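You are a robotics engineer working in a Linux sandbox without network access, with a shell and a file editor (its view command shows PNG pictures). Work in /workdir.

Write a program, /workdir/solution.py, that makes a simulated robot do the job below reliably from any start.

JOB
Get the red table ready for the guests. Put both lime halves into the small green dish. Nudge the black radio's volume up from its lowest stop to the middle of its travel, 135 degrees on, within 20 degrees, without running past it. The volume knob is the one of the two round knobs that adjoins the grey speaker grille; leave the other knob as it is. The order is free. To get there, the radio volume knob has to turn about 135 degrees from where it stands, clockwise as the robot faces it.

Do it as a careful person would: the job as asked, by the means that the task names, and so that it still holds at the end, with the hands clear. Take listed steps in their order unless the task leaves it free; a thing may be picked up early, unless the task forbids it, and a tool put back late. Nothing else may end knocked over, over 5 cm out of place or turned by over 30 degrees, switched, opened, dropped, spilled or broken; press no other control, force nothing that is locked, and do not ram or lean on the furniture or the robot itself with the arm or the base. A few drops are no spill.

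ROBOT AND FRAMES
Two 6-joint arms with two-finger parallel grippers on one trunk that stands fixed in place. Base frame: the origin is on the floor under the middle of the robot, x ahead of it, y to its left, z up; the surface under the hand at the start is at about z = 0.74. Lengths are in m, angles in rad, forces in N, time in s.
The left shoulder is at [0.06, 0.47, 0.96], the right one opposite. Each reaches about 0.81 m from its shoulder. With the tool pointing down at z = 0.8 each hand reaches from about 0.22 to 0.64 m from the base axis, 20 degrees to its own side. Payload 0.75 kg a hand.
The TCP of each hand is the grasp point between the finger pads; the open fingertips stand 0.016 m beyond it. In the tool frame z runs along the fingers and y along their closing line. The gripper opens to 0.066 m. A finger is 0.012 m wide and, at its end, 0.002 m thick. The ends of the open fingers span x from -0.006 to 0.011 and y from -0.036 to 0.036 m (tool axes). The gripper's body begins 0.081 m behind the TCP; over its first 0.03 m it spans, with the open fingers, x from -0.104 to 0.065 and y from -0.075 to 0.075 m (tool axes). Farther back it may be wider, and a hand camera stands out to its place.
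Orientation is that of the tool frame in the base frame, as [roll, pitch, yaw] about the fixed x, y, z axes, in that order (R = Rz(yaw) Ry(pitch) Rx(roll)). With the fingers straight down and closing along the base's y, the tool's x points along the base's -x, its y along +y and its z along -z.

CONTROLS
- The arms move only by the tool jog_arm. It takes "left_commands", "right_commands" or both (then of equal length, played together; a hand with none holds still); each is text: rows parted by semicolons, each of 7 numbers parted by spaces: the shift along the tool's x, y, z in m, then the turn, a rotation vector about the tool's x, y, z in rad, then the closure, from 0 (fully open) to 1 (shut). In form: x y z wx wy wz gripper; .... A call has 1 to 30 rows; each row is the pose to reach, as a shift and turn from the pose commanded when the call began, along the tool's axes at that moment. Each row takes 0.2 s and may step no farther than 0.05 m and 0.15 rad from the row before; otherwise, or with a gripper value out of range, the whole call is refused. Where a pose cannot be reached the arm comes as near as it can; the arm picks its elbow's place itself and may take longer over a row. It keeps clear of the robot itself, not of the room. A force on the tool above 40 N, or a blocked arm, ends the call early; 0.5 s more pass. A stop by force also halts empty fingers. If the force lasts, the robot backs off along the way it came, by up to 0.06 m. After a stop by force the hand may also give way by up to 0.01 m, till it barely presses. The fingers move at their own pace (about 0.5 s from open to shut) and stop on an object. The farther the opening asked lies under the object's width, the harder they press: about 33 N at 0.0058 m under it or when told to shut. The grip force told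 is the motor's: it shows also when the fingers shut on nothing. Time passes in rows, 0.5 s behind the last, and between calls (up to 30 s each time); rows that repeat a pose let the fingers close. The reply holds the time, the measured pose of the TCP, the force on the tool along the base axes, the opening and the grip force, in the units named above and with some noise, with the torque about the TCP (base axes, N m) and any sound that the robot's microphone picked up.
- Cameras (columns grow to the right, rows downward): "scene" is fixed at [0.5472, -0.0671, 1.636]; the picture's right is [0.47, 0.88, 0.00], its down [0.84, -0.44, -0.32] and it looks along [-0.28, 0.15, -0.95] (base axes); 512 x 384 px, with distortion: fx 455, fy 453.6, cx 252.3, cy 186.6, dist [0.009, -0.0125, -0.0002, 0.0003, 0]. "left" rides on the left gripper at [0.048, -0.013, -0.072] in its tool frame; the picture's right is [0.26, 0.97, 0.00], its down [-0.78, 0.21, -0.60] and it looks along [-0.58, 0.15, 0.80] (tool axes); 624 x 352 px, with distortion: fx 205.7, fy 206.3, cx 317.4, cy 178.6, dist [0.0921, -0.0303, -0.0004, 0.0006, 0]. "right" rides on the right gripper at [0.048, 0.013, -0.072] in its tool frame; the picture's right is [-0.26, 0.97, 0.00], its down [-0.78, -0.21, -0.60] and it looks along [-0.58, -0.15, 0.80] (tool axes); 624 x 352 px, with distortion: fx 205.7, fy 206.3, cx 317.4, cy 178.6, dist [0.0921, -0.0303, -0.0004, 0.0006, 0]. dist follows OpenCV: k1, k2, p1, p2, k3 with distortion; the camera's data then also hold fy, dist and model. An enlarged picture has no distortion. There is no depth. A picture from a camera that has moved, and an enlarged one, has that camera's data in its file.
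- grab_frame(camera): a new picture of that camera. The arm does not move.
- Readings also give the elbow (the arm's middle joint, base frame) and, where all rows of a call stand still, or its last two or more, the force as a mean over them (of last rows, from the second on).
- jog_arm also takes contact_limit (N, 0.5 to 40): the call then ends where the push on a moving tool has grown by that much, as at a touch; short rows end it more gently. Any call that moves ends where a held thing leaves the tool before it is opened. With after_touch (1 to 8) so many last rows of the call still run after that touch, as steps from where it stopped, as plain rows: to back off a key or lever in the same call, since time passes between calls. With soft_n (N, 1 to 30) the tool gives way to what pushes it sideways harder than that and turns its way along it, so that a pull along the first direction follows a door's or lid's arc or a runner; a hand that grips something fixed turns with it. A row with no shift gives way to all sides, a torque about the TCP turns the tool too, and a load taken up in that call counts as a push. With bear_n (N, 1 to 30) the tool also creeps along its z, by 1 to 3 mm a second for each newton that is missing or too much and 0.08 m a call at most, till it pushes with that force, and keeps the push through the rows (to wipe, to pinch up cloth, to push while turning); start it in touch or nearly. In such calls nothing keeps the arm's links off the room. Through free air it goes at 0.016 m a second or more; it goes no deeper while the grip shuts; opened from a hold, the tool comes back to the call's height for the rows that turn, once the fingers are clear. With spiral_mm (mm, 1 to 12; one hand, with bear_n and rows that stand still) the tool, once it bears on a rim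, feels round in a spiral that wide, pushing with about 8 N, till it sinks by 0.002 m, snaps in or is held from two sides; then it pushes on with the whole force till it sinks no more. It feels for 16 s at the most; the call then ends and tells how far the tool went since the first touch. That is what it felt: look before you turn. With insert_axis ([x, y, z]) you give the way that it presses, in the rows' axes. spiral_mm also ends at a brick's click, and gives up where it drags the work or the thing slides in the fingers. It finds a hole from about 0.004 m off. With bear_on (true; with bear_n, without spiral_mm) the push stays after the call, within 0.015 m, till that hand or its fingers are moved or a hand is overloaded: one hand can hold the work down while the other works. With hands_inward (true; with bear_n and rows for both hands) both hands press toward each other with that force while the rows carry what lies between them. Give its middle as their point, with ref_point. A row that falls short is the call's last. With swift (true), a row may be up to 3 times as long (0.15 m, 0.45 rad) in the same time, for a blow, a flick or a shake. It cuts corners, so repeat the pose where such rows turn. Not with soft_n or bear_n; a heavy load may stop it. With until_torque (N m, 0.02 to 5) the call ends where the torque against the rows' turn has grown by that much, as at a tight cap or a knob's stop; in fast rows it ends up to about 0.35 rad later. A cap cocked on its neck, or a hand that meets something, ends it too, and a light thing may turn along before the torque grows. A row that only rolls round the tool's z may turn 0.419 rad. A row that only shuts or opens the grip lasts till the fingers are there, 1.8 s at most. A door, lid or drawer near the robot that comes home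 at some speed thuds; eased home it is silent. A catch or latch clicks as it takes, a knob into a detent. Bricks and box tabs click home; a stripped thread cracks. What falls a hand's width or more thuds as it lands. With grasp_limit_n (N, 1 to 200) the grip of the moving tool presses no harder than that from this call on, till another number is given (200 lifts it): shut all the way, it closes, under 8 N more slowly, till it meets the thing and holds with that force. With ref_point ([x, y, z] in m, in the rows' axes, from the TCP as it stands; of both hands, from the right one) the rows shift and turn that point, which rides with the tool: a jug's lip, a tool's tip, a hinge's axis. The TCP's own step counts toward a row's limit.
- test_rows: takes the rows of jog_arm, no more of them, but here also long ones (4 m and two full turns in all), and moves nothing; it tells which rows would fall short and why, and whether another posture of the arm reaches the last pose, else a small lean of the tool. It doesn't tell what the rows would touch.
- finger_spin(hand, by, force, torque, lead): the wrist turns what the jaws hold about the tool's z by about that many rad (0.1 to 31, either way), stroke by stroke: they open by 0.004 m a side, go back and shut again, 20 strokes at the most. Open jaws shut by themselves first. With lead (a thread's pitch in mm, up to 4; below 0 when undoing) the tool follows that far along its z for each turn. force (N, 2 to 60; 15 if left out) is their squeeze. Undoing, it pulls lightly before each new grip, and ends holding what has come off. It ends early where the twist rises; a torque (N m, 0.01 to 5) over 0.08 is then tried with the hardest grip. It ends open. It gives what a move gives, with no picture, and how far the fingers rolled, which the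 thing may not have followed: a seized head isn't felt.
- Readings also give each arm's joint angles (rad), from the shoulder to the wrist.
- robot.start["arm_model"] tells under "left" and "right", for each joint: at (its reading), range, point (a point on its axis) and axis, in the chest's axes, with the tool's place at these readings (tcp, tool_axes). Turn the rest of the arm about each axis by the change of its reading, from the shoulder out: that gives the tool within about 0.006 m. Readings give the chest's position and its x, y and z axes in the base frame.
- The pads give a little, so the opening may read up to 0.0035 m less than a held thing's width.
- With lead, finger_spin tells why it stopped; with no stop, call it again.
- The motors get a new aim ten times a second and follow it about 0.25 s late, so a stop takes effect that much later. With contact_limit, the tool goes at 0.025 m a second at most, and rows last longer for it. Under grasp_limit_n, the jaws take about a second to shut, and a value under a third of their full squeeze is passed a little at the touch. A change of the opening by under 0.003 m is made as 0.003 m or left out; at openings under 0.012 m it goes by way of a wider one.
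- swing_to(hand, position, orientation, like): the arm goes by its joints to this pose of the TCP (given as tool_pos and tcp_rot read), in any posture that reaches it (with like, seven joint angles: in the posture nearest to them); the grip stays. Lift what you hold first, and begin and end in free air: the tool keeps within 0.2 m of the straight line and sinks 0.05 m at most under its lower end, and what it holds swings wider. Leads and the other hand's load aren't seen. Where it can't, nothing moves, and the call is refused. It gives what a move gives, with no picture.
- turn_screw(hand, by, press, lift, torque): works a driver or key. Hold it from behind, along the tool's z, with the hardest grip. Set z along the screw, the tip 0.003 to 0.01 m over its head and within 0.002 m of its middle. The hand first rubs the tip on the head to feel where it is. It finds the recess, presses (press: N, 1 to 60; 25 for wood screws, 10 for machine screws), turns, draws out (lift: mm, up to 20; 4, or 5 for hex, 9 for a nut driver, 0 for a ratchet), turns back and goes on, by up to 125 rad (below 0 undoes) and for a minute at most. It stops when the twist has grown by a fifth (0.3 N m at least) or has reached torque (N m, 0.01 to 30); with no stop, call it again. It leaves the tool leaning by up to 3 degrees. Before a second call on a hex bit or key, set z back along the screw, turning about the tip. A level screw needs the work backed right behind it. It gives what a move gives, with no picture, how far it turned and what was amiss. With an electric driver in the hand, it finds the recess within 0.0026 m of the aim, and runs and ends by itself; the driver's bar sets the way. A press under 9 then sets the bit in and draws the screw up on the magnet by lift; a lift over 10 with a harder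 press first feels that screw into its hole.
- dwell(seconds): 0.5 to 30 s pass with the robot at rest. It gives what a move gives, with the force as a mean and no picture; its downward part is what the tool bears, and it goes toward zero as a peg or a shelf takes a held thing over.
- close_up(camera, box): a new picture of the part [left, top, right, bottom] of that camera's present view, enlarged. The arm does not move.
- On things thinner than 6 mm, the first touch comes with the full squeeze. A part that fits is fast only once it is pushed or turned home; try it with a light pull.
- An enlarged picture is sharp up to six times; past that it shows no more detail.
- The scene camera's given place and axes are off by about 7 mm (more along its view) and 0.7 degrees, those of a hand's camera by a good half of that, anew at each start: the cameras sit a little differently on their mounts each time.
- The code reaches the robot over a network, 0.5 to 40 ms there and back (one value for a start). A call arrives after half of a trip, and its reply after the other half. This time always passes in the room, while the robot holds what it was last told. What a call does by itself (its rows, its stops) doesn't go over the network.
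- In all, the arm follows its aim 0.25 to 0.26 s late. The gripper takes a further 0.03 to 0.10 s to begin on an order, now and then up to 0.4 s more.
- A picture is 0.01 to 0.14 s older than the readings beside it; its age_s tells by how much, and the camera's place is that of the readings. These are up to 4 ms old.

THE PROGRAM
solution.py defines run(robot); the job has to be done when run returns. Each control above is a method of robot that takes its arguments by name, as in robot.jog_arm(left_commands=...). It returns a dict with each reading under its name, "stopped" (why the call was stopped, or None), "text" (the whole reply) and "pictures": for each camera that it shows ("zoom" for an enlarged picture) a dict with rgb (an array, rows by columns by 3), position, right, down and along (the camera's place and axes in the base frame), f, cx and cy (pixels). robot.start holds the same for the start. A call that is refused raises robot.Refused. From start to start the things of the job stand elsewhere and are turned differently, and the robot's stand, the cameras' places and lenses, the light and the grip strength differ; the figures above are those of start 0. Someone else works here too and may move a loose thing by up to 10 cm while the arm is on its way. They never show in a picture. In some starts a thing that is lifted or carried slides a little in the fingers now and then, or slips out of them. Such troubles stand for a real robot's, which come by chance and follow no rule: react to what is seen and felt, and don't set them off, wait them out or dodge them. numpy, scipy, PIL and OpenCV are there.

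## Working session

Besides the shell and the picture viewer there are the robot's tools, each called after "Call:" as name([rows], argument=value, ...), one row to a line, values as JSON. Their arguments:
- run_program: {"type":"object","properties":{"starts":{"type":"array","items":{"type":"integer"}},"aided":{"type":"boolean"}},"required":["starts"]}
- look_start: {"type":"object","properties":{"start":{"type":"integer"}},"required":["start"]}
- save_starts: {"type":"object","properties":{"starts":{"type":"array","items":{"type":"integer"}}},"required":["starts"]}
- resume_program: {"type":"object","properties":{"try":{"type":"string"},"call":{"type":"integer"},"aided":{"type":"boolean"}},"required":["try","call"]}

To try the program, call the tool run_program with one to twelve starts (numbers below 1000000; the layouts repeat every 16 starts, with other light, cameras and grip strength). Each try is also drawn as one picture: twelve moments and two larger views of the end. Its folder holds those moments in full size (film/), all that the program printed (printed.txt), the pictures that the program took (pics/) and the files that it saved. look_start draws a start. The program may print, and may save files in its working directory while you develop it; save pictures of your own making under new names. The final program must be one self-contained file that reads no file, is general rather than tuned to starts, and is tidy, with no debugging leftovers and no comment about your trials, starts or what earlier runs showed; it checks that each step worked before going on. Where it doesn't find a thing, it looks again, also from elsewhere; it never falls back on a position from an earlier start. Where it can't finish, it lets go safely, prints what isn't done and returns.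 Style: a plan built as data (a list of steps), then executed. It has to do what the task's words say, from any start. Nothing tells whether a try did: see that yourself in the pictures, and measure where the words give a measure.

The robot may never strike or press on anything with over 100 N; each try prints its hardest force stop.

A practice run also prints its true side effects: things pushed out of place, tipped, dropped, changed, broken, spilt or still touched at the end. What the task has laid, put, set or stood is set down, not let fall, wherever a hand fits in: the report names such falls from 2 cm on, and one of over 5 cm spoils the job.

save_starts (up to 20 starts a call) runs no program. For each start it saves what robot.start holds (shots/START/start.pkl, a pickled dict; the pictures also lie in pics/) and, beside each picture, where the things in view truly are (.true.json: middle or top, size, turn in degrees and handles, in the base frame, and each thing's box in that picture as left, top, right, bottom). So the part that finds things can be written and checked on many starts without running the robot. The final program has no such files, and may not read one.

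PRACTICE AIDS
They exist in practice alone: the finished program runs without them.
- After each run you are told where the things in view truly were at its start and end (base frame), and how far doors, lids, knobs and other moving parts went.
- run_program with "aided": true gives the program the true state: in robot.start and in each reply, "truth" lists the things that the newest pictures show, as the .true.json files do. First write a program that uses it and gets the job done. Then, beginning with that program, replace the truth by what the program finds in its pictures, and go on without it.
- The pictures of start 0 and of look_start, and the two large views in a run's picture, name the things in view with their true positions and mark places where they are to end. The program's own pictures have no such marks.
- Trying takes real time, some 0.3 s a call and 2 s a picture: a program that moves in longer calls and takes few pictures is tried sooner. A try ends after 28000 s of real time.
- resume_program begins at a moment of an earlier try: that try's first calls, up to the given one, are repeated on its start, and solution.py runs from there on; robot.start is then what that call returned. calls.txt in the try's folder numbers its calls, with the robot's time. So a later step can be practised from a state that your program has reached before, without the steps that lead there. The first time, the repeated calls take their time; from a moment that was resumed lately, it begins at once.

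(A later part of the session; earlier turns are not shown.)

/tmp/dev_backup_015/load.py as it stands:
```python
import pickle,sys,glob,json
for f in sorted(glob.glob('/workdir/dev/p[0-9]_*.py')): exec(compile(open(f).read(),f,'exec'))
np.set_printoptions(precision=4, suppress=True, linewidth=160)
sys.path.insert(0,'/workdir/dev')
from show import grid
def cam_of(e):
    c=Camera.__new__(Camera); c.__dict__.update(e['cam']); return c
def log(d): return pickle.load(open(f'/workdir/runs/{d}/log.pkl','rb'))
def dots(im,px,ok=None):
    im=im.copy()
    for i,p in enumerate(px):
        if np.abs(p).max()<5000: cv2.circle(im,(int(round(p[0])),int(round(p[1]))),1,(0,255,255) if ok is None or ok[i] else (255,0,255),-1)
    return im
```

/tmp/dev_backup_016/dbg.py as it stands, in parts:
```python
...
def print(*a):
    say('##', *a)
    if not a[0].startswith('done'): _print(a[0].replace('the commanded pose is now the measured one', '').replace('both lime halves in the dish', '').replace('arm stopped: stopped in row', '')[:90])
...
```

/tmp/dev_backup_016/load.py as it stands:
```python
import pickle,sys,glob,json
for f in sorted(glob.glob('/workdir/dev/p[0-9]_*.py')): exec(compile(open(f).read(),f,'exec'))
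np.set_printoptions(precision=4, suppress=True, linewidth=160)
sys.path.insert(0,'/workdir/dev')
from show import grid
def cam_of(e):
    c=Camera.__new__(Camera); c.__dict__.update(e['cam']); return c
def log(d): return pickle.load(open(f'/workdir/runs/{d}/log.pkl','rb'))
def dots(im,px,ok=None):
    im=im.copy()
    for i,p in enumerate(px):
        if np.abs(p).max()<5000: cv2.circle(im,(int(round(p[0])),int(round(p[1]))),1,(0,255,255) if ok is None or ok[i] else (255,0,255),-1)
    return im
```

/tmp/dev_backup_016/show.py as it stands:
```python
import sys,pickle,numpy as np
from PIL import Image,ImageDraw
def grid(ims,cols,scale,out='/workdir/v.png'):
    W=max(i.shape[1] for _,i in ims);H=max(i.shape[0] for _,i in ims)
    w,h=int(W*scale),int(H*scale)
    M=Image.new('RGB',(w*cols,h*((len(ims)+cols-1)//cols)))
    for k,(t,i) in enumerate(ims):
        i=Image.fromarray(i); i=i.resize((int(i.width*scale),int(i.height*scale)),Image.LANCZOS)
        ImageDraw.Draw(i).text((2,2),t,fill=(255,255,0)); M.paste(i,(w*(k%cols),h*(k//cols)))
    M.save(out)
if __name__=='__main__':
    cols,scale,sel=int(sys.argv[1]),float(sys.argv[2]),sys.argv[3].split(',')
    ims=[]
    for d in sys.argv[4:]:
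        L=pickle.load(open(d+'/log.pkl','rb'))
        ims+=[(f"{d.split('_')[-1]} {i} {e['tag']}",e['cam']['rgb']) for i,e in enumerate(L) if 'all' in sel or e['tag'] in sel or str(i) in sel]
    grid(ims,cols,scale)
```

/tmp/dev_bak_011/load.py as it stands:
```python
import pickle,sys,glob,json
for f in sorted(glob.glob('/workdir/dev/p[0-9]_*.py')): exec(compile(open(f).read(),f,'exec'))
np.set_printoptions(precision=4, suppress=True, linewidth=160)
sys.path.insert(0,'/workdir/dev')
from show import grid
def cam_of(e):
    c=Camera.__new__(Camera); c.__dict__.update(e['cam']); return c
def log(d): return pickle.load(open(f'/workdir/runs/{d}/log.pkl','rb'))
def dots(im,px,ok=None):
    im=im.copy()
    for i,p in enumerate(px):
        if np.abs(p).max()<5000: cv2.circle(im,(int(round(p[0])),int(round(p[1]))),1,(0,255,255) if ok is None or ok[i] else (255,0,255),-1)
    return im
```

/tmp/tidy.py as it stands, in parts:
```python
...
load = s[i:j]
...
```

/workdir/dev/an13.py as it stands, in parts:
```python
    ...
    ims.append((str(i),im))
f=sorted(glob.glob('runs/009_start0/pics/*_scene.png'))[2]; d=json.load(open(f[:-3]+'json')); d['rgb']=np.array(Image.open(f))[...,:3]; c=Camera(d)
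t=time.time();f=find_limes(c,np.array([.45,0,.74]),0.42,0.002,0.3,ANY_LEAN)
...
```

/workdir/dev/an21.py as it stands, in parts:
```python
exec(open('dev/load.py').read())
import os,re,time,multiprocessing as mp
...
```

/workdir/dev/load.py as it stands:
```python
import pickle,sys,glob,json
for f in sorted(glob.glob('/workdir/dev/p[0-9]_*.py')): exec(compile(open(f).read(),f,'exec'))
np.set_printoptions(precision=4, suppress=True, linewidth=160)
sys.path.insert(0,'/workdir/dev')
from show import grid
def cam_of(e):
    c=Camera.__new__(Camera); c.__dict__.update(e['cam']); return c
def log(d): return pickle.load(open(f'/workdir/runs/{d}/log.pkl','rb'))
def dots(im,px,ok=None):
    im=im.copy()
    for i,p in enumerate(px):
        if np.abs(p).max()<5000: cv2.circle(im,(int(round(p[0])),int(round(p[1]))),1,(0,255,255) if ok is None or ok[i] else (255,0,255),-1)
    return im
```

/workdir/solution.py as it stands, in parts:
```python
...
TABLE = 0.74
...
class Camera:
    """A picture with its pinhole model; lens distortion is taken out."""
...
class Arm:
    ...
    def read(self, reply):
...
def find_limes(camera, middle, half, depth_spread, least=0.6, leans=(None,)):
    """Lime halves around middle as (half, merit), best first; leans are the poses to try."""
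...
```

Call:
run_program(starts=[149,150,151,152,153,154])

```text
start 149: the program ran to its end; ended at 322 s after 219 calls; force stops 0; side effects: none; picture: runs/019_start149/film.png
truly, at the start (base frame, m): lime half middle [0.366, -0.074, 0.75], turned 49.0 degrees; lime dish middle [0.391, 0.207, 0.76], turned 119.0 degrees; lime half middle [0.264, 0.212, 0.75], turned 105.0 degrees; radio volume knob middle [0.461, -0.152, 0.796], turned to 0.0 degrees (shut 0.0, open 270.0); radio tuning knob middle [0.461, -0.199, 0.796], turned to 0.0 degrees (shut 0.0, open 270.0); radio middle [0.512, -0.1, 0.836], turned -90.0 degrees; domino 3-3 middle [0.31, -0.286, 0.744], turned 87.0 degrees; domino 1-3 middle [0.37, -0.286, 0.744], turned 91.0 degrees; domino 0-4 middle [0.25, -0.286, 0.744], turned 92.0 degrees; domino 6-6 middle [0.43, -0.286, 0.744], turned 86.0 degrees; domino 1-6 middle [0.31, -0.32, 0.744], turned 89.0 degrees; domino 1-2 middle [0.37, -0.32, 0.744], turned 93.0 degrees; domino 4-6 middle [0.25, -0.32, 0.744], turned 94.0 degrees; domino 0-1 middle [0.43, -0.32, 0.744], turned 88.0 degrees; domino 4-5 middle [0.31, -0.354, 0.744], turned 91.0 degrees; domino 0-6 middle [0.37, -0.354, 0.744], turned 86.0 degrees
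truly, at the end (base frame, m): lime half middle [0.419, 0.199, 0.764], turned 75.0 degrees; lime dish middle [0.391, 0.206, 0.76], turned 118.0 degrees; lime half middle [0.383, 0.206, 0.754], turned 90.0 degrees; radio volume knob middle [0.462, -0.151, 0.796], turned to 126.9 degrees (shut 0.0, open 270.0); domino 2-6 middle [0.25, -0.422, 0.744], turned 91.0 degrees; domino 2-4 middle [0.25, -0.388, 0.744], turned 89.0 degrees; domino 3-5 middle [0.25, -0.456, 0.744], turned 93.0 degrees; domino 2-5 middle [0.31, -0.422, 0.744], turned 86.0 degrees; domino 3-4 middle [0.31, -0.388, 0.744], turned 93.0 degrees; domino 2-3 middle [0.31, -0.456, 0.744], turned 88.0 degrees; domino 0-0 middle [0.25, -0.354, 0.744], turned 87.0 degrees; domino 0-3 middle [0.25, -0.49, 0.744], turned 86.0 degrees; domino 4-5 middle [0.31, -0.354, 0.744], turned 91.0 degrees; domino 1-1 middle [0.31, -0.49, 0.744], turned 90.0 degrees; domino 4-6 middle [0.25, -0.32, 0.744], turned 94.0 degrees; domino 4-4 middle [0.37, -0.422, 0.744], turned 90.0 degrees
truly, parts that move: radio volume knob turns from 0 (shut) to 270 (open) degrees: 0 at the start, 0 to 126.9 on the way, 126.9 at the end; radio tuning knob turns from 0 (shut) to 270 (open) degrees: 0 at the start, 0 to 0 on the way, 0 at the end
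done: hands out of the way
done: left camera aligned with its fingers
done: right camera aligned with its fingers
done: radio found
both lime halves in the dish: the left arm stopped: stopped in row 3 (left hand): the held thing left the tool; the commanded pose is now the measured one
both lime halves in the dish: the left arm stopped: stopped in row 4 (left hand): the held thing left the tool; the commanded pose is now the measured one
both lime halves in the dish: the left arm stopped: stopped in row 4 (left hand): the held thing left the tool; the commanded pose is now the measured one
both lime halves in the dish: the left arm stopped: stopped in row 3 (left hand): the held thing left the tool; the commanded pose is now the measured one
done: both lime halves in the dish
done: volume knob at the middle of its travel
done: both lime halves still in the dish
done: hands clear

start 150: the program ran to its end; ended at 229 s after 163 calls; force stops 0; side effects: none; picture: runs/019_start150/film.png
truly, at the start (base frame, m): lime half middle [0.269, -0.043, 0.75], turned 25.0 degrees; lime dish middle [0.506, 0.22, 0.76], turned 77.0 degrees; lime half middle [0.32, 0.162, 0.75], turned 73.0 degrees; radio volume knob middle [0.511, -0.152, 0.796], turned to 0.0 degrees (shut 0.0, open 270.0); radio middle [0.562, -0.1, 0.836], turned -90.0 degrees; radio tuning knob middle [0.511, -0.199, 0.796], turned to 0.0 degrees (shut 0.0, open 270.0); domino 3-3 middle [0.36, -0.286, 0.744], turned 87.0 degrees; domino 0-4 middle [0.3, -0.286, 0.744], turned 92.0 degrees; domino 1-3 middle [0.42, -0.286, 0.744], turned 91.0 degrees; domino 1-6 middle [0.36, -0.32, 0.744], turned 89.0 degrees; domino 4-6 middle [0.3, -0.32, 0.744], turned 94.0 degrees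; domino 6-6 middle [0.48, -0.286, 0.744], turned 86.0 degrees; domino 1-2 middle [0.42, -0.32, 0.744], turned 93.0 degrees; domino 4-5 middle [0.36, -0.354, 0.744], turned 91.0 degrees; domino 0-0 middle [0.3, -0.354, 0.744], turned 87.0 degrees; domino 0-1 middle [0.48, -0.32, 0.744], turned 88.0 degrees
truly, at the end (base frame, m): lime half middle [0.488, 0.221, 0.764], turned 33.0 degrees; lime dish middle [0.504, 0.222, 0.76], turned 75.0 degrees; lime half middle [0.512, 0.22, 0.754], turned 88.0 degrees; radio volume knob middle [0.512, -0.148, 0.796], turned to 129.0 degrees (shut 0.0, open 270.0); domino 2-6 middle [0.3, -0.422, 0.744], turned 91.0 degrees; domino 2-4 middle [0.3, -0.388, 0.744], turned 89.0 degrees; domino 3-5 middle [0.3, -0.456, 0.744], turned 93.0 degrees; domino 0-0 middle [0.3, -0.354, 0.744], turned 87.0 degrees; domino 0-3 middle [0.3, -0.49, 0.744], turned 86.0 degrees; domino 2-5 middle [0.36, -0.422, 0.744], turned 86.0 degrees; domino 3-4 middle [0.36, -0.388, 0.744], turned 93.0 degrees; domino 2-3 middle [0.36, -0.456, 0.744], turned 88.0 degrees; domino 4-6 middle [0.3, -0.32, 0.744], turned 94.0 degrees; domino 4-5 middle [0.36, -0.354, 0.744], turned 91.0 degrees; domino 1-1 middle [0.36, -0.49, 0.744], turned 90.0 degrees; domino 1-6 middle [0.36, -0.32, 0.744], turned 89.0 degrees
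truly, parts that move: radio volume knob turns from 0 (shut) to 270 (open) degrees: 0 at the start, 0 to 129 on the way, 129 at the end; radio tuning knob turns from 0 (shut) to 270 (open) degrees: 0 at the start, 0 to 0 on the way, 0 at the end
done: hands out of the way
done: left camera aligned with its fingers
done: right camera aligned with its fingers
done: radio found
done: both lime halves in the dish
done: volume knob at the middle of its travel
done: both lime halves still in the dish
done: hands clear

start 151: the program ran to its end; ended at 182 s after 134 calls; force stops 0; side effects: none; picture: runs/019_start151/film.png
truly, at the start (base frame, m): lime half middle [0.38, -0.09, 0.75], turned -144.0 degrees; lime dish middle [0.373, 0.159, 0.76], turned -157.0 degrees; lime half middle [0.267, 0.107, 0.75], turned 111.0 degrees; radio volume knob middle [0.461, -0.202, 0.796], turned to 0.0 degrees (shut 0.0, open 270.0); radio middle [0.512, -0.15, 0.836], turned -90.0 degrees; radio tuning knob middle [0.461, -0.249, 0.796], turned to 0.0 degrees (shut 0.0, open 270.0); domino 3-3 middle [0.31, -0.336, 0.744], turned 87.0 degrees; domino 1-3 middle [0.37, -0.336, 0.744], turned 91.0 degrees; domino 0-4 middle [0.25, -0.336, 0.744], turned 92.0 degrees; domino 6-6 middle [0.43, -0.336, 0.744], turned 86.0 degrees; domino 1-6 middle [0.31, -0.37, 0.744], turned 89.0 degrees; domino 1-2 middle [0.37, -0.37, 0.744], turned 93.0 degrees; domino 4-6 middle [0.25, -0.37, 0.744], turned 94.0 degrees; domino 0-1 middle [0.43, -0.37, 0.744], turned 88.0 degrees; sponge middle [0.7, 0.17, 0.756]; domino 4-5 middle [0.31, -0.404, 0.744], turned 91.0 degrees
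truly, at the end (base frame, m): lime half middle [0.388, 0.157, 0.764], turned -111.0 degrees; lime dish middle [0.372, 0.16, 0.76], turned -157.0 degrees; lime half middle [0.366, 0.161, 0.754], turned 80.0 degrees; radio volume knob middle [0.461, -0.202, 0.796], turned to 126.9 degrees (shut 0.0, open 270.0); domino 0-0 middle [0.25, -0.404, 0.744], turned 87.0 degrees; domino 2-4 middle [0.25, -0.438, 0.744], turned 89.0 degrees; domino 4-5 middle [0.31, -0.404, 0.744], turned 91.0 degrees; domino 4-6 middle [0.25, -0.37, 0.744], turned 94.0 degrees; domino 3-4 middle [0.31, -0.438, 0.744], turned 93.0 degrees; domino 2-6 middle [0.25, -0.472, 0.744], turned 91.0 degrees; domino 1-6 middle [0.31, -0.37, 0.744], turned 89.0 degrees; domino 2-5 middle [0.31, -0.472, 0.744], turned 86.0 degrees; domino 0-4 middle [0.25, -0.336, 0.744], turned 92.0 degrees; domino 3-5 middle [0.25, -0.506, 0.744], turned 93.0 degrees; domino 3-3 middle [0.31, -0.336, 0.744], turned 87.0 degrees; domino 2-3 middle [0.31, -0.506, 0.744], turned 88.0 degrees
truly, parts that move: radio volume knob turns from 0 (shut) to 270 (open) degrees: 0 at the start, 0 to 126.9 on the way, 126.9 at the end; radio tuning knob turns from 0 (shut) to 270 (open) degrees: 0 at the start, 0 to 0 on the way, 0 at the end
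done: hands out of the way
done: left camera aligned with its fingers
done: right camera aligned with its fingers
done: radio found
done: both lime halves in the dish
done: volume knob at the middle of its travel
done: both lime halves still in the dish
done: hands clear

start 152: the program ran to its end; ended at 225 s after 182 calls; force stops 0; side effects: none; picture: runs/019_start152/film.png
truly, at the start (base frame, m): lime half middle [0.327, 0.095, 0.75], turned -102.0 degrees; lime dish middle [0.552, 0.196, 0.76], turned 38.0 degrees; lime half middle [0.338, 0.179, 0.75], turned -75.0 degrees; radio volume knob middle [0.561, -0.152, 0.796], turned to 0.0 degrees (shut 0.0, open 270.0); domino 0-4 middle [0.35, -0.286, 0.744], turned 92.0 degrees; domino 3-3 middle [0.41, -0.286, 0.744], turned 87.0 degrees; domino 4-6 middle [0.35, -0.32, 0.744], turned 94.0 degrees; radio tuning knob middle [0.561, -0.199, 0.796], turned to 0.0 degrees (shut 0.0, open 270.0); radio middle [0.612, -0.1, 0.836], turned -90.0 degrees; domino 1-6 middle [0.41, -0.32, 0.744], turned 89.0 degrees; domino 1-3 middle [0.47, -0.286, 0.744], turned 91.0 degrees; domino 0-0 middle [0.35, -0.354, 0.744], turned 87.0 degrees; domino 4-5 middle [0.41, -0.354, 0.744], turned 91.0 degrees; domino 1-2 middle [0.47, -0.32, 0.744], turned 93.0 degrees; domino 2-4 middle [0.35, -0.388, 0.744], turned 89.0 degrees
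truly, at the end (base frame, m): lime half middle [0.556, 0.195, 0.754], turned -106.0 degrees; lime dish middle [0.551, 0.196, 0.76], turned 35.0 degrees; lime half middle [0.534, 0.196, 0.764], turned -71.0 degrees; radio volume knob middle [0.561, -0.151, 0.796], turned to 128.8 degrees (shut 0.0, open 270.0); domino 2-6 middle [0.35, -0.422, 0.744], turned 91.0 degrees; domino 3-5 middle [0.35, -0.456, 0.744], turned 93.0 degrees; domino 2-4 middle [0.35, -0.388, 0.744], turned 89.0 degrees; domino 0-3 middle [0.35, -0.49, 0.744], turned 86.0 degrees; domino 0-0 middle [0.35, -0.354, 0.744], turned 87.0 degrees; domino 4-6 middle [0.35, -0.32, 0.744], turned 94.0 degrees; domino 2-5 middle [0.41, -0.422, 0.744], turned 86.0 degrees; domino 2-3 middle [0.41, -0.456, 0.744], turned 88.0 degrees; domino 3-4 middle [0.41, -0.388, 0.744], turned 93.0 degrees; domino 1-1 middle [0.41, -0.49, 0.744], turned 90.0 degrees; domino 4-5 middle [0.41, -0.354, 0.744], turned 91.0 degrees; domino 0-4 middle [0.35, -0.286, 0.744], turned 92.0 degrees
truly, parts that move: radio volume knob turns from 0 (shut) to 270 (open) degrees: 0 at the start, 0 to 128.8 on the way, 128.8 at the end; radio tuning knob turns from 0 (shut) to 270 (open) degrees: 0 at the start, 0 to 0 on the way, 0 at the end
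done: hands out of the way
done: left camera aligned with its fingers
done: right camera aligned with its fingers
done: radio found
both lime halves in the dish: the half is no longer where it was seen
done: both lime halves in the dish
done: volume knob at the middle of its travel
done: both lime halves still in the dish
done: hands clear

start 153: the program ran to its end; ended at 215 s after 169 calls; force stops 0; side effects: none; picture: runs/019_start153/film.png
truly, at the start (base frame, m): lime half middle [0.282, 0.044, 0.75], turned -147.0 degrees; lime dish middle [0.483, 0.125, 0.76], turned 132.0 degrees; lime half middle [0.326, 0.146, 0.75], turned -4.0 degrees; radio volume knob middle [0.511, -0.202, 0.796], turned to 0.0 degrees (shut 0.0, open 270.0); radio middle [0.562, -0.15, 0.836], turned -90.0 degrees; radio tuning knob middle [0.511, -0.249, 0.796], turned to 0.0 degrees (shut 0.0, open 270.0); domino 3-3 middle [0.36, -0.336, 0.744], turned 87.0 degrees; domino 0-4 middle [0.3, -0.336, 0.744], turned 92.0 degrees; domino 1-3 middle [0.42, -0.336, 0.744], turned 91.0 degrees; domino 1-6 middle [0.36, -0.37, 0.744], turned 89.0 degrees; domino 4-6 middle [0.3, -0.37, 0.744], turned 94.0 degrees; domino 6-6 middle [0.48, -0.336, 0.744], turned 86.0 degrees; domino 1-2 middle [0.42, -0.37, 0.744], turned 93.0 degrees; domino 4-5 middle [0.36, -0.404, 0.744], turned 91.0 degrees; domino 0-1 middle [0.48, -0.37, 0.744], turned 88.0 degrees; domino 0-0 middle [0.3, -0.404, 0.744], turned 87.0 degrees
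truly, at the end (base frame, m): lime half middle [0.467, 0.133, 0.764], turned -131.0 degrees; lime dish middle [0.483, 0.126, 0.76], turned 132.0 degrees; lime half middle [0.487, 0.122, 0.754], turned -7.0 degrees; radio volume knob middle [0.511, -0.202, 0.796], turned to 129.6 degrees (shut 0.0, open 270.0); domino 0-0 middle [0.3, -0.404, 0.744], turned 87.0 degrees; domino 2-4 middle [0.3, -0.438, 0.744], turned 89.0 degrees; domino 4-6 middle [0.3, -0.37, 0.744], turned 94.0 degrees; domino 2-6 middle [0.3, -0.472, 0.744], turned 91.0 degrees; domino 0-4 middle [0.3, -0.336, 0.744], turned 92.0 degrees; domino 3-5 middle [0.3, -0.506, 0.744], turned 93.0 degrees; domino 4-5 middle [0.36, -0.404, 0.744], turned 91.0 degrees; domino 3-4 middle [0.36, -0.438, 0.744], turned 93.0 degrees; domino 1-6 middle [0.36, -0.37, 0.744], turned 89.0 degrees; domino 2-5 middle [0.36, -0.472, 0.744], turned 86.0 degrees; domino 0-3 middle [0.3, -0.54, 0.744], turned 86.0 degrees; domino 3-3 middle [0.36, -0.336, 0.744], turned 87.0 degrees
truly, parts that move: radio volume knob turns from 0 (shut) to 270 (open) degrees: 0 at the start, 0 to 129.6 on the way, 129.6 at the end; radio tuning knob turns from 0 (shut) to 270 (open) degrees: 0 at the start, 0 to 0 on the way, 0 at the end
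done: hands out of the way
done: left camera aligned with its fingers
done: right camera aligned with its fingers
done: radio found
both lime halves in the dish: the half is no longer where it was seen
done: both lime halves in the dish
done: volume knob at the middle of its travel
done: both lime halves still in the dish
done: hands clear

start 154: the program ran to its end; ended at 234 s after 184 calls; force stops 0; side effects: none; picture: runs/019_start154/film.png
truly, at the start (base frame, m): lime half middle [0.302, -0.095, 0.75], turned -17.0 degrees; lime dish middle [0.5, 0.117, 0.76], turned 24.0 degrees; lime half middle [0.351, 0.036, 0.75], turned -150.0 degrees; radio volume knob middle [0.511, -0.202, 0.796], turned to 0.0 degrees (shut 0.0, open 270.0); radio tuning knob middle [0.511, -0.249, 0.796], turned to 0.0 degrees (shut 0.0, open 270.0); radio middle [0.562, -0.15, 0.836], turned -90.0 degrees; domino 1-3 middle [0.42, -0.336, 0.744], turned 91.0 degrees; domino 6-6 middle [0.48, -0.336, 0.744], turned 86.0 degrees; domino 1-2 middle [0.42, -0.37, 0.744], turned 93.0 degrees; domino 0-1 middle [0.48, -0.37, 0.744], turned 88.0 degrees; domino 3-3 middle [0.36, -0.336, 0.744], turned 87.0 degrees; domino 1-6 middle [0.36, -0.37, 0.744], turned 89.0 degrees; domino 0-6 middle [0.42, -0.404, 0.744], turned 86.0 degrees; domino 0-2 middle [0.48, -0.404, 0.744], turned 90.0 degrees; domino 4-5 middle [0.36, -0.404, 0.744], turned 91.0 degrees; domino 0-4 middle [0.3, -0.336, 0.744], turned 92.0 degrees
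truly, at the end (base frame, m): lime half middle [0.484, 0.12, 0.764], turned 7.0 degrees; lime dish middle [0.5, 0.117, 0.76], turned 24.0 degrees; lime half middle [0.507, 0.114, 0.754], turned -109.0 degrees; radio volume knob middle [0.513, -0.202, 0.796], turned to 129.2 degrees (shut 0.0, open 270.0); domino 0-0 middle [0.3, -0.404, 0.744], turned 87.0 degrees; domino 2-4 middle [0.3, -0.438, 0.744], turned 89.0 degrees; domino 4-6 middle [0.3, -0.37, 0.744], turned 94.0 degrees; domino 2-6 middle [0.3, -0.472, 0.744], turned 91.0 degrees; domino 0-4 middle [0.3, -0.336, 0.744], turned 92.0 degrees; domino 3-5 middle [0.3, -0.506, 0.744], turned 93.0 degrees; domino 4-5 middle [0.36, -0.404, 0.744], turned 91.0 degrees; domino 3-4 middle [0.36, -0.438, 0.744], turned 93.0 degrees; domino 1-6 middle [0.36, -0.37, 0.744], turned 89.0 degrees; domino 2-5 middle [0.36, -0.472, 0.744], turned 86.0 degrees; domino 3-3 middle [0.36, -0.336, 0.744], turned 87.0 degrees; domino 0-3 middle [0.3, -0.54, 0.744], turned 86.0 degrees
truly, parts that move: radio volume knob turns from 0 (shut) to 270 (open) degrees: 0 at the start, 0 to 129.2 on the way, 129.2 at the end; radio tuning knob turns from 0 (shut) to 270 (open) degrees: 0 at the start, 0 to 0 on the way, 0 at the end
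done: hands out of the way
done: left camera aligned with its fingers
done: right camera aligned with its fingers
done: radio found
both lime halves in the dish: the half is no longer where it was seen
both lime halves in the dish: the left arm stopped: stopped in row 1 (left hand): the held thing left the tool; the commanded pose is now the measured one
done: both lime halves in the dish
done: volume knob at the middle of its travel
done: both lime halves still in the dish
done: hands clear
```

Call:
run_program(starts=[155,156,157,158,159,162])

```text
start 155: the program ran to its end; ended at 175 s after 134 calls; force stops 0; side effects: none; picture: runs/020_start155/film.png
truly, at the start (base frame, m): lime half middle [0.257, -0.06, 0.75], turned 72.0 degrees; lime dish middle [0.467, 0.126, 0.76], turned 178.0 degrees; lime half middle [0.34, 0.14, 0.75], turned 179.0 degrees; radio volume knob middle [0.461, -0.202, 0.796], turned to 0.0 degrees (shut 0.0, open 270.0); radio middle [0.512, -0.15, 0.836], turned -90.0 degrees; radio tuning knob middle [0.461, -0.249, 0.796], turned to 0.0 degrees (shut 0.0, open 270.0); domino 1-3 middle [0.37, -0.336, 0.744], turned 91.0 degrees; domino 3-3 middle [0.31, -0.336, 0.744], turned 87.0 degrees; domino 6-6 middle [0.43, -0.336, 0.744], turned 86.0 degrees; domino 0-4 middle [0.25, -0.336, 0.744], turned 92.0 degrees; domino 1-2 middle [0.37, -0.37, 0.744], turned 93.0 degrees; domino 1-6 middle [0.31, -0.37, 0.744], turned 89.0 degrees; domino 0-1 middle [0.43, -0.37, 0.744], turned 88.0 degrees; domino 4-6 middle [0.25, -0.37, 0.744], turned 94.0 degrees; domino 0-6 middle [0.37, -0.404, 0.744], turned 86.0 degrees; domino 4-5 middle [0.31, -0.404, 0.744], turned 91.0 degrees
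truly, at the end (base frame, m): lime half middle [0.466, 0.109, 0.764], turned 80.0 degrees; lime dish middle [0.467, 0.125, 0.76], turned 179.0 degrees; lime half middle [0.464, 0.131, 0.754], turned 180.0 degrees; radio volume knob middle [0.462, -0.202, 0.796], turned to 129.5 degrees (shut 0.0, open 270.0); domino 2-4 middle [0.25, -0.438, 0.744], turned 89.0 degrees; domino 0-0 middle [0.25, -0.404, 0.744], turned 87.0 degrees; domino 3-4 middle [0.31, -0.438, 0.744], turned 93.0 degrees; domino 4-5 middle [0.31, -0.404, 0.744], turned 91.0 degrees; domino 2-6 middle [0.25, -0.472, 0.744], turned 91.0 degrees; domino 4-6 middle [0.25, -0.37, 0.744], turned 94.0 degrees; domino 2-5 middle [0.31, -0.472, 0.744], turned 86.0 degrees; domino 1-6 middle [0.31, -0.37, 0.744], turned 89.0 degrees; domino 3-5 middle [0.25, -0.506, 0.744], turned 93.0 degrees; domino 2-3 middle [0.31, -0.506, 0.744], turned 88.0 degrees; domino 0-4 middle [0.25, -0.336, 0.744], turned 92.0 degrees; domino 3-3 middle [0.31, -0.336, 0.744], turned 87.0 degrees
truly, parts that move: radio volume knob turns from 0 (shut) to 270 (open) degrees: 0 at the start, 0 to 129.5 on the way, 129.5 at the end; radio tuning knob turns from 0 (shut) to 270 (open) degrees: 0 at the start, 0 to 0 on the way, 0 at the end
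done: hands out of the way
done: left camera aligned with its fingers
done: right camera aligned with its fingers
done: radio found
done: both lime halves in the dish
done: volume knob at the middle of its travel
done: both lime halves still in the dish
done: hands clear

start 156: the program ran to its end; ended at 240 s after 163 calls; force stops 0; side effects: none; picture: runs/020_start156/film.png
truly, at the start (base frame, m): lime half middle [0.293, -0.069, 0.75], turned -162.0 degrees; lime dish middle [0.512, 0.064, 0.76], turned -178.0 degrees; lime half middle [0.333, 0.147, 0.75], turned 108.0 degrees; radio volume knob middle [0.511, -0.202, 0.796], turned to 0.0 degrees (shut 0.0, open 270.0); radio tuning knob middle [0.511, -0.249, 0.796], turned to 0.0 degrees (shut 0.0, open 270.0); radio middle [0.562, -0.15, 0.836], turned -90.0 degrees; domino 3-3 middle [0.36, -0.336, 0.744], turned 87.0 degrees; domino 1-3 middle [0.42, -0.336, 0.744], turned 91.0 degrees; domino 0-4 middle [0.3, -0.336, 0.744], turned 92.0 degrees; domino 1-6 middle [0.36, -0.37, 0.744], turned 89.0 degrees; domino 1-2 middle [0.42, -0.37, 0.744], turned 93.0 degrees; domino 4-6 middle [0.3, -0.37, 0.744], turned 94.0 degrees; domino 6-6 middle [0.48, -0.336, 0.744], turned 86.0 degrees; domino 4-5 middle [0.36, -0.404, 0.744], turned 91.0 degrees; domino 0-1 middle [0.48, -0.37, 0.744], turned 88.0 degrees; domino 0-6 middle [0.42, -0.404, 0.744], turned 86.0 degrees
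truly, at the end (base frame, m): lime half middle [0.498, 0.082, 0.764], turned -128.0 degrees; lime dish middle [0.507, 0.069, 0.76], turned -174.0 degrees; lime half middle [0.514, 0.065, 0.754], turned 108.0 degrees; radio volume knob middle [0.511, -0.202, 0.796], turned to 130.1 degrees (shut 0.0, open 270.0); domino 0-0 middle [0.3, -0.404, 0.744], turned 87.0 degrees; domino 2-4 middle [0.3, -0.438, 0.744], turned 89.0 degrees; domino 4-6 middle [0.3, -0.37, 0.744], turned 94.0 degrees; domino 2-6 middle [0.3, -0.472, 0.744], turned 91.0 degrees; domino 0-4 middle [0.3, -0.336, 0.744], turned 92.0 degrees; domino 3-5 middle [0.3, -0.506, 0.744], turned 93.0 degrees; domino 4-5 middle [0.36, -0.404, 0.744], turned 91.0 degrees; domino 3-4 middle [0.36, -0.438, 0.744], turned 93.0 degrees; domino 1-6 middle [0.36, -0.37, 0.744], turned 89.0 degrees; domino 2-5 middle [0.36, -0.472, 0.744], turned 86.0 degrees; domino 3-3 middle [0.36, -0.336, 0.744], turned 87.0 degrees; domino 0-3 middle [0.3, -0.54, 0.744], turned 86.0 degrees
truly, parts that move: radio volume knob turns from 0 (shut) to 270 (open) degrees: 0 at the start, 0 to 130.1 on the way, 130.1 at the end; radio tuning knob turns from 0 (shut) to 270 (open) degrees: 0 at the start, 0 to 0 on the way, 0 at the end
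done: hands out of the way
done: left camera aligned with its fingers
done: right camera aligned with its fingers
done: radio found
both lime halves in the dish: the half is no longer where it was seen
done: both lime halves in the dish
done: volume knob at the middle of its travel
done: both lime halves still in the dish
done: hands clear

start 157: the program ran to its end; ended at 257 s after 184 calls; force stops 0; side effects: none; picture: runs/020_start157/film.png
truly, at the start (base frame, m): lime half middle [0.296, -0.011, 0.75], turned -98.0 degrees; lime dish middle [0.477, 0.05, 0.76], turned 1.0 degrees; lime half middle [0.331, 0.089, 0.75], turned -11.0 degrees; radio volume knob middle [0.461, -0.202, 0.796], turned to 0.0 degrees (shut 0.0, open 270.0); radio middle [0.512, -0.15, 0.836], turned -90.0 degrees; radio tuning knob middle [0.461, -0.249, 0.796], turned to 0.0 degrees (shut 0.0, open 270.0); sponge middle [0.7, 0.17, 0.756]; domino 3-3 middle [0.31, -0.336, 0.744], turned 87.0 degrees; domino 1-3 middle [0.37, -0.336, 0.744], turned 91.0 degrees; domino 0-4 middle [0.25, -0.336, 0.744], turned 92.0 degrees; domino 1-6 middle [0.31, -0.37, 0.744], turned 89.0 degrees; domino 6-6 middle [0.43, -0.336, 0.744], turned 86.0 degrees; domino 1-2 middle [0.37, -0.37, 0.744], turned 93.0 degrees; domino 4-6 middle [0.25, -0.37, 0.744], turned 94.0 degrees; domino 0-1 middle [0.43, -0.37, 0.744], turned 88.0 degrees; domino 4-5 middle [0.31, -0.404, 0.744], turned 91.0 degrees
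truly, at the end (base frame, m): lime half middle [0.478, 0.058, 0.754], turned -119.0 degrees; lime dish middle [0.475, 0.052, 0.76], turned 1.0 degrees; lime half middle [0.47, 0.036, 0.764], turned 59.0 degrees; radio volume knob middle [0.465, -0.204, 0.796], turned to 128.9 degrees (shut 0.0, open 270.0); domino 0-0 middle [0.25, -0.404, 0.744], turned 87.0 degrees; domino 2-4 middle [0.25, -0.438, 0.744], turned 89.0 degrees; domino 4-5 middle [0.31, -0.404, 0.744], turned 91.0 degrees; domino 3-4 middle [0.31, -0.438, 0.744], turned 93.0 degrees; domino 4-6 middle [0.25, -0.37, 0.744], turned 94.0 degrees; domino 2-6 middle [0.25, -0.472, 0.744], turned 91.0 degrees; domino 1-6 middle [0.31, -0.37, 0.744], turned 89.0 degrees; domino 2-5 middle [0.31, -0.472, 0.744], turned 86.0 degrees; domino 0-4 middle [0.25, -0.336, 0.744], turned 92.0 degrees; domino 3-5 middle [0.25, -0.506, 0.744], turned 93.0 degrees; domino 3-3 middle [0.31, -0.336, 0.744], turned 87.0 degrees; domino 2-3 middle [0.31, -0.506, 0.744], turned 88.0 degrees
truly, parts that move: radio volume knob turns from 0 (shut) to 270 (open) degrees: 0 at the start, 0 to 128.9 on the way, 128.9 at the end; radio tuning knob turns from 0 (shut) to 270 (open) degrees: 0 at the start, 0 to 0 on the way, 0 at the end
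done: hands out of the way
done: left camera aligned with its fingers
done: right camera aligned with its fingers
done: radio found
both lime halves in the dish: the half is no longer where it was seen
both lime halves in the dish: the left arm stopped: stopped in row 1 (left hand): the held thing left the tool; the commanded pose is now the measured one
done: both lime halves in the dish
done: volume knob at the middle of its travel
done: both lime halves still in the dish
done: hands clear

start 158: the program ran to its end; ended at 173 s after 142 calls; force stops 0; side effects: none; picture: runs/020_start158/film.png
truly, at the start (base frame, m): lime half middle [0.362, -0.101, 0.75], turned 44.0 degrees; lime dish middle [0.426, 0.008, 0.76], turned 68.0 degrees; lime half middle [0.297, 0.057, 0.75], turned 37.0 degrees; radio volume knob middle [0.511, -0.202, 0.796], turned to 0.0 degrees (shut 0.0, open 270.0); radio tuning knob middle [0.511, -0.249, 0.796], turned to 0.0 degrees (shut 0.0, open 270.0); radio middle [0.562, -0.15, 0.836], turned -90.0 degrees; domino 1-3 middle [0.42, -0.336, 0.744], turned 91.0 degrees; domino 3-3 middle [0.36, -0.336, 0.744], turned 87.0 degrees; domino 6-6 middle [0.48, -0.336, 0.744], turned 86.0 degrees; domino 1-2 middle [0.42, -0.37, 0.744], turned 93.0 degrees; domino 1-6 middle [0.36, -0.37, 0.744], turned 89.0 degrees; domino 0-1 middle [0.48, -0.37, 0.744], turned 88.0 degrees; domino 0-4 middle [0.3, -0.336, 0.744], turned 92.0 degrees; domino 0-6 middle [0.42, -0.404, 0.744], turned 86.0 degrees; domino 4-6 middle [0.3, -0.37, 0.744], turned 94.0 degrees; domino 4-5 middle [0.36, -0.404, 0.744], turned 91.0 degrees
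truly, at the end (base frame, m): lime half middle [0.433, 0.009, 0.754], turned 44.0 degrees; lime dish middle [0.426, 0.005, 0.76], turned 69.0 degrees; lime half middle [0.412, -0.003, 0.764], turned 25.0 degrees; radio volume knob middle [0.513, -0.203, 0.796], turned to 129.2 degrees (shut 0.0, open 270.0); domino 2-4 middle [0.3, -0.438, 0.744], turned 89.0 degrees; domino 0-0 middle [0.3, -0.404, 0.744], turned 87.0 degrees; domino 2-6 middle [0.3, -0.472, 0.744], turned 91.0 degrees; domino 4-6 middle [0.3, -0.37, 0.744], turned 94.0 degrees; domino 3-5 middle [0.3, -0.506, 0.744], turned 93.0 degrees; domino 0-4 middle [0.3, -0.336, 0.744], turned 92.0 degrees; domino 3-4 middle [0.36, -0.438, 0.744], turned 93.0 degrees; domino 4-5 middle [0.36, -0.404, 0.744], turned 91.0 degrees; domino 2-5 middle [0.36, -0.472, 0.744], turned 86.0 degrees; domino 1-6 middle [0.36, -0.37, 0.744], turned 89.0 degrees; domino 0-3 middle [0.3, -0.54, 0.744], turned 86.0 degrees; domino 2-3 middle [0.36, -0.506, 0.744], turned 88.0 degrees
truly, parts that move: radio volume knob turns from 0 (shut) to 270 (open) degrees: 0 at the start, 0 to 129.2 on the way, 129.2 at the end; radio tuning knob turns from 0 (shut) to 270 (open) degrees: 0 at the start, 0 to 0 on the way, 0 at the end
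done: hands out of the way
done: left camera aligned with its fingers
done: right camera aligned with its fingers
done: radio found
done: both lime halves in the dish
done: volume knob at the middle of its travel
done: both lime halves still in the dish
done: hands clear

start 159: the program ran to its end; ended at 219 s after 146 calls; force stops 0; side effects: none; picture: runs/020_start159/film.png
truly, at the start (base frame, m): lime half middle [0.365, -0.088, 0.75], turned -62.0 degrees; lime dish middle [0.418, 0.123, 0.76], turned -10.0 degrees; lime half middle [0.279, -0.015, 0.75], turned -114.0 degrees; radio volume knob middle [0.461, -0.152, 0.796], turned to 0.0 degrees (shut 0.0, open 270.0); radio tuning knob middle [0.461, -0.199, 0.796], turned to 0.0 degrees (shut 0.0, open 270.0); radio middle [0.512, -0.1, 0.836], turned -90.0 degrees; domino 6-6 middle [0.43, -0.286, 0.744], turned 86.0 degrees; domino 1-3 middle [0.37, -0.286, 0.744], turned 91.0 degrees; domino 0-1 middle [0.43, -0.32, 0.744], turned 88.0 degrees; domino 1-2 middle [0.37, -0.32, 0.744], turned 93.0 degrees; domino 3-3 middle [0.31, -0.286, 0.744], turned 87.0 degrees; domino 0-2 middle [0.43, -0.354, 0.744], turned 90.0 degrees; domino 1-6 middle [0.31, -0.32, 0.744], turned 89.0 degrees; domino 0-6 middle [0.37, -0.354, 0.744], turned 86.0 degrees; domino 4-5 middle [0.31, -0.354, 0.744], turned 91.0 degrees; domino 0-4 middle [0.25, -0.286, 0.744], turned 92.0 degrees
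truly, at the end (base frame, m): lime half middle [0.401, 0.122, 0.764], turned -45.0 degrees; lime dish middle [0.418, 0.122, 0.76], turned -11.0 degrees; lime half middle [0.425, 0.122, 0.754], turned -91.0 degrees; radio volume knob middle [0.461, -0.151, 0.796], turned to 130.7 degrees (shut 0.0, open 270.0); domino 2-6 middle [0.25, -0.422, 0.744], turned 91.0 degrees; domino 2-4 middle [0.25, -0.388, 0.744], turned 89.0 degrees; domino 2-5 middle [0.31, -0.422, 0.744], turned 86.0 degrees; domino 3-5 middle [0.25, -0.456, 0.744], turned 93.0 degrees; domino 3-4 middle [0.31, -0.388, 0.744], turned 93.0 degrees; domino 2-3 middle [0.31, -0.456, 0.744], turned 88.0 degrees; domino 0-0 middle [0.25, -0.354, 0.744], turned 87.0 degrees; domino 0-3 middle [0.25, -0.49, 0.744], turned 86.0 degrees; domino 4-5 middle [0.31, -0.354, 0.744], turned 91.0 degrees; domino 1-1 middle [0.31, -0.49, 0.744], turned 90.0 degrees; domino 4-6 middle [0.25, -0.32, 0.744], turned 94.0 degrees; domino 4-4 middle [0.37, -0.422, 0.744], turned 90.0 degrees
truly, parts that move: radio volume knob turns from 0 (shut) to 270 (open) degrees: 0 at the start, 0 to 130.7 on the way, 130.7 at the end; radio tuning knob turns from 0 (shut) to 270 (open) degrees: 0 at the start, 0 to 0 on the way, 0 at the end
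done: hands out of the way
done: left camera aligned with its fingers
done: right camera aligned with its fingers
done: radio found
done: both lime halves in the dish
done: volume knob at the middle of its travel
done: both lime halves still in the dish
done: hands clear

start 162: the program ran to its end; ended at 213 s after 158 calls; force stops 0; side effects: none; picture: runs/020_start162/film.png
truly, at the start (base frame, m): lime half middle [0.476, 0.018, 0.75], turned 14.0 degrees; lime dish middle [0.534, 0.205, 0.76], turned -79.0 degrees; lime half middle [0.329, -0.025, 0.75], turned -161.0 degrees; radio volume knob middle [0.561, -0.152, 0.796], turned to 0.0 degrees (shut 0.0, open 270.0); domino 0-4 middle [0.35, -0.286, 0.744], turned 92.0 degrees; domino 4-6 middle [0.35, -0.32, 0.744], turned 94.0 degrees; domino 3-3 middle [0.41, -0.286, 0.744], turned 87.0 degrees; radio tuning knob middle [0.561, -0.199, 0.796], turned to 0.0 degrees (shut 0.0, open 270.0); domino 1-6 middle [0.41, -0.32, 0.744], turned 89.0 degrees; domino 0-0 middle [0.35, -0.354, 0.744], turned 87.0 degrees; domino 1-3 middle [0.47, -0.286, 0.744], turned 91.0 degrees; radio middle [0.612, -0.1, 0.836], turned -90.0 degrees; domino 4-5 middle [0.41, -0.354, 0.744], turned 91.0 degrees; domino 2-4 middle [0.35, -0.388, 0.744], turned 89.0 degrees; domino 1-2 middle [0.47, -0.32, 0.744], turned 93.0 degrees; domino 3-4 middle [0.41, -0.388, 0.744], turned 93.0 degrees
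truly, at the end (base frame, m): lime half middle [0.535, 0.184, 0.766], turned 9.0 degrees; lime dish middle [0.535, 0.204, 0.76], turned -79.0 degrees; lime half middle [0.537, 0.205, 0.754], turned -141.0 degrees; radio volume knob middle [0.563, -0.15, 0.796], turned to 128.1 degrees (shut 0.0, open 270.0); domino 2-6 middle [0.35, -0.422, 0.744], turned 91.0 degrees; domino 3-5 middle [0.35, -0.456, 0.744], turned 93.0 degrees; domino 2-4 middle [0.35, -0.388, 0.744], turned 89.0 degrees; domino 0-3 middle [0.35, -0.49, 0.744], turned 86.0 degrees; domino 0-0 middle [0.35, -0.354, 0.744], turned 87.0 degrees; domino 4-6 middle [0.35, -0.32, 0.744], turned 94.0 degrees; domino 2-5 middle [0.41, -0.422, 0.744], turned 86.0 degrees; domino 2-3 middle [0.41, -0.456, 0.744], turned 88.0 degrees; domino 3-4 middle [0.41, -0.388, 0.744], turned 93.0 degrees; domino 1-1 middle [0.41, -0.49, 0.744], turned 90.0 degrees; domino 4-5 middle [0.41, -0.354, 0.744], turned 91.0 degrees; domino 0-4 middle [0.35, -0.286, 0.744], turned 92.0 degrees
truly, parts that move: radio volume knob turns from 0 (shut) to 270 (open) degrees: 0 at the start, 0 to 128.1 on the way, 128.1 at the end; radio tuning knob turns from 0 (shut) to 270 (open) degrees: 0 at the start, 0 to 0 on the way, 0 at the end
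done: hands out of the way
done: left camera aligned with its fingers
done: right camera aligned with its fingers
done: radio found
both lime halves in the dish: the half is no longer where it was seen
done: both lime halves in the dish
done: volume knob at the middle of its travel
done: both lime halves still in the dish
done: hands clear
```

```bash
cd /workdir; md5sum solution.py runs/019_start149/solution.py runs/020_start162/solution.py; grep -n "open(\|pickle\|truth\|import os" solution.py; cat > /tmp/a.py <<'EOF'
exec(open('dev/load.py').read())
import json, os
ims=[]
for run in sorted(glob.glob('runs/019_*')+glob.glob('runs/020_*')):
    fs=sorted(glob.glob(run+'/pics/*_scene.png'))
    im=cv2.resize(cv2.imread(fs[-1]),(320,240)); cv2.putText(im,run[-3:],(5,20),0,0.7,(255,255,255),2); ims.append(im)
    t=open(run+'/printed.txt').read()
    if 'left the tool' in t or 'no longer' in t:
        print(run[-3:],'slips',t.count('left the tool'),'lost',t.count('no longer'),end=': ')
        for f in fs[1:-1]:
            j=json.load(open(f[:-3]+'json')); j['rgb']=cv2.imread(f)[...,::-1]; c=Camera(j)
            print([(l.foot[:2]*100).round().astype(int).tolist() for l,m in find_limes(c,np.array([0.45,0,TABLE]),0.42,0.002,0.6)][:2],end=' ')
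        print()
cv2.imwrite('v.png',np.vstack([np.hstack(ims[i:i+4]) for i in range(0,12,4)]))
EOF
python3 /tmp/a.py
```

```text
4aa44de5d01025b02a30049e2b4e12eb  solution.py
4aa44de5d01025b02a30049e2b4e12eb  runs/019_start149/solution.py
4aa44de5d01025b02a30049e2b4e12eb  runs/020_start162/solution.py
149 slips 4 lost 0: [[36, -7], [26, 22]] [[36, -7], [25, 23]] [[36, -7], [29, 23]] [[36, -7], [37, 21]] [[37, 21], [36, -5]] [[37, 21]] 
152 slips 0 lost 1: [[34, 18], [33, 10]] [[40, 14], [33, 10]] [[56, 20], [40, 14]] [[54, 21]] 
153 slips 0 lost 1: [[28, 5], [33, 16]] [[36, 7], [28, 5]] [[49, 13], [28, 5]] [[49, 13]] 
154 slips 1 lost 1: [[31, -10], [36, 3]] [[31, -10], [39, -3]] [[31, -10], [51, 11]] [[32, -9], [51, 11]] [[51, 11]] 
156 slips 0 lost 1: [[29, -7], [33, 14]] [[29, -7], [42, 13]] [[51, 6], [29, -7]] [] 
157 slips 1 lost 1: [[30, -1], [34, 9]] [[35, 4], [30, -1]] [[49, 5], [35, 4]] [[49, 5], [36, 4]] [[48, 4], [34, -1]] 
162 slips 0 lost 1: [[33, -1], [48, 3]] [[32, 5], [48, 3]] [[48, 3], [54, 22]] [[54, 21]] 
```

View /workdir/v.png

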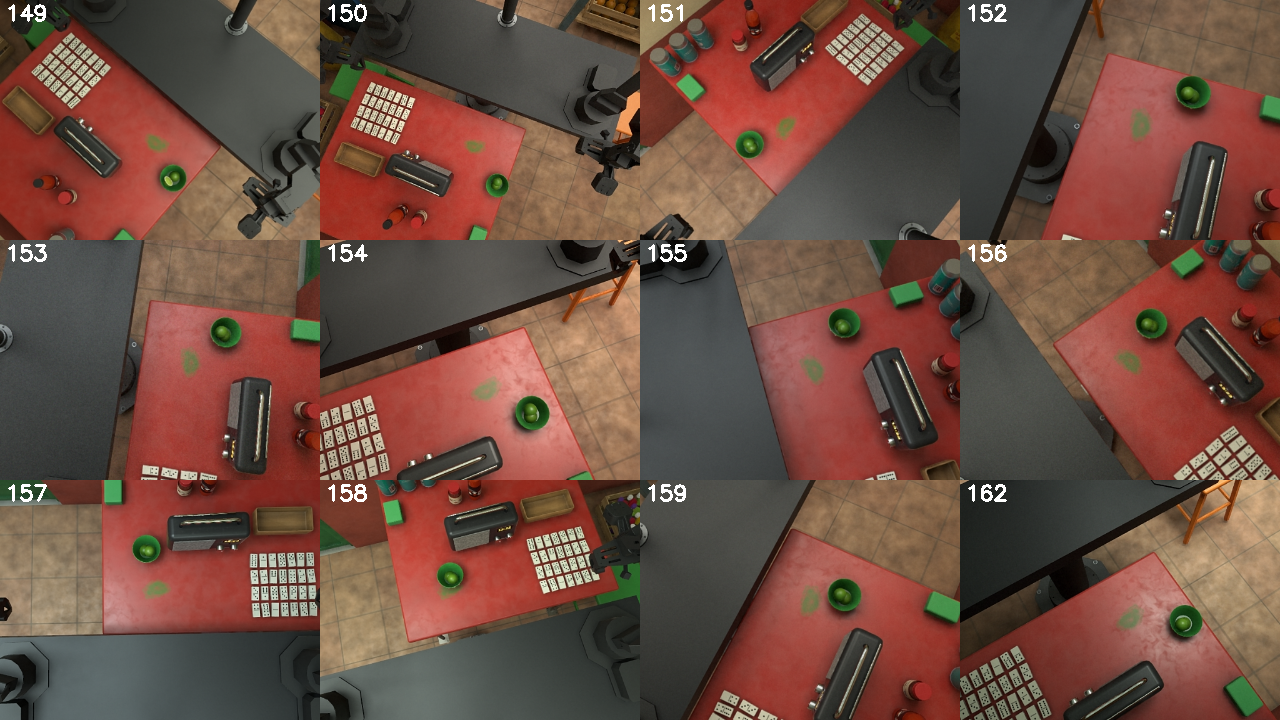

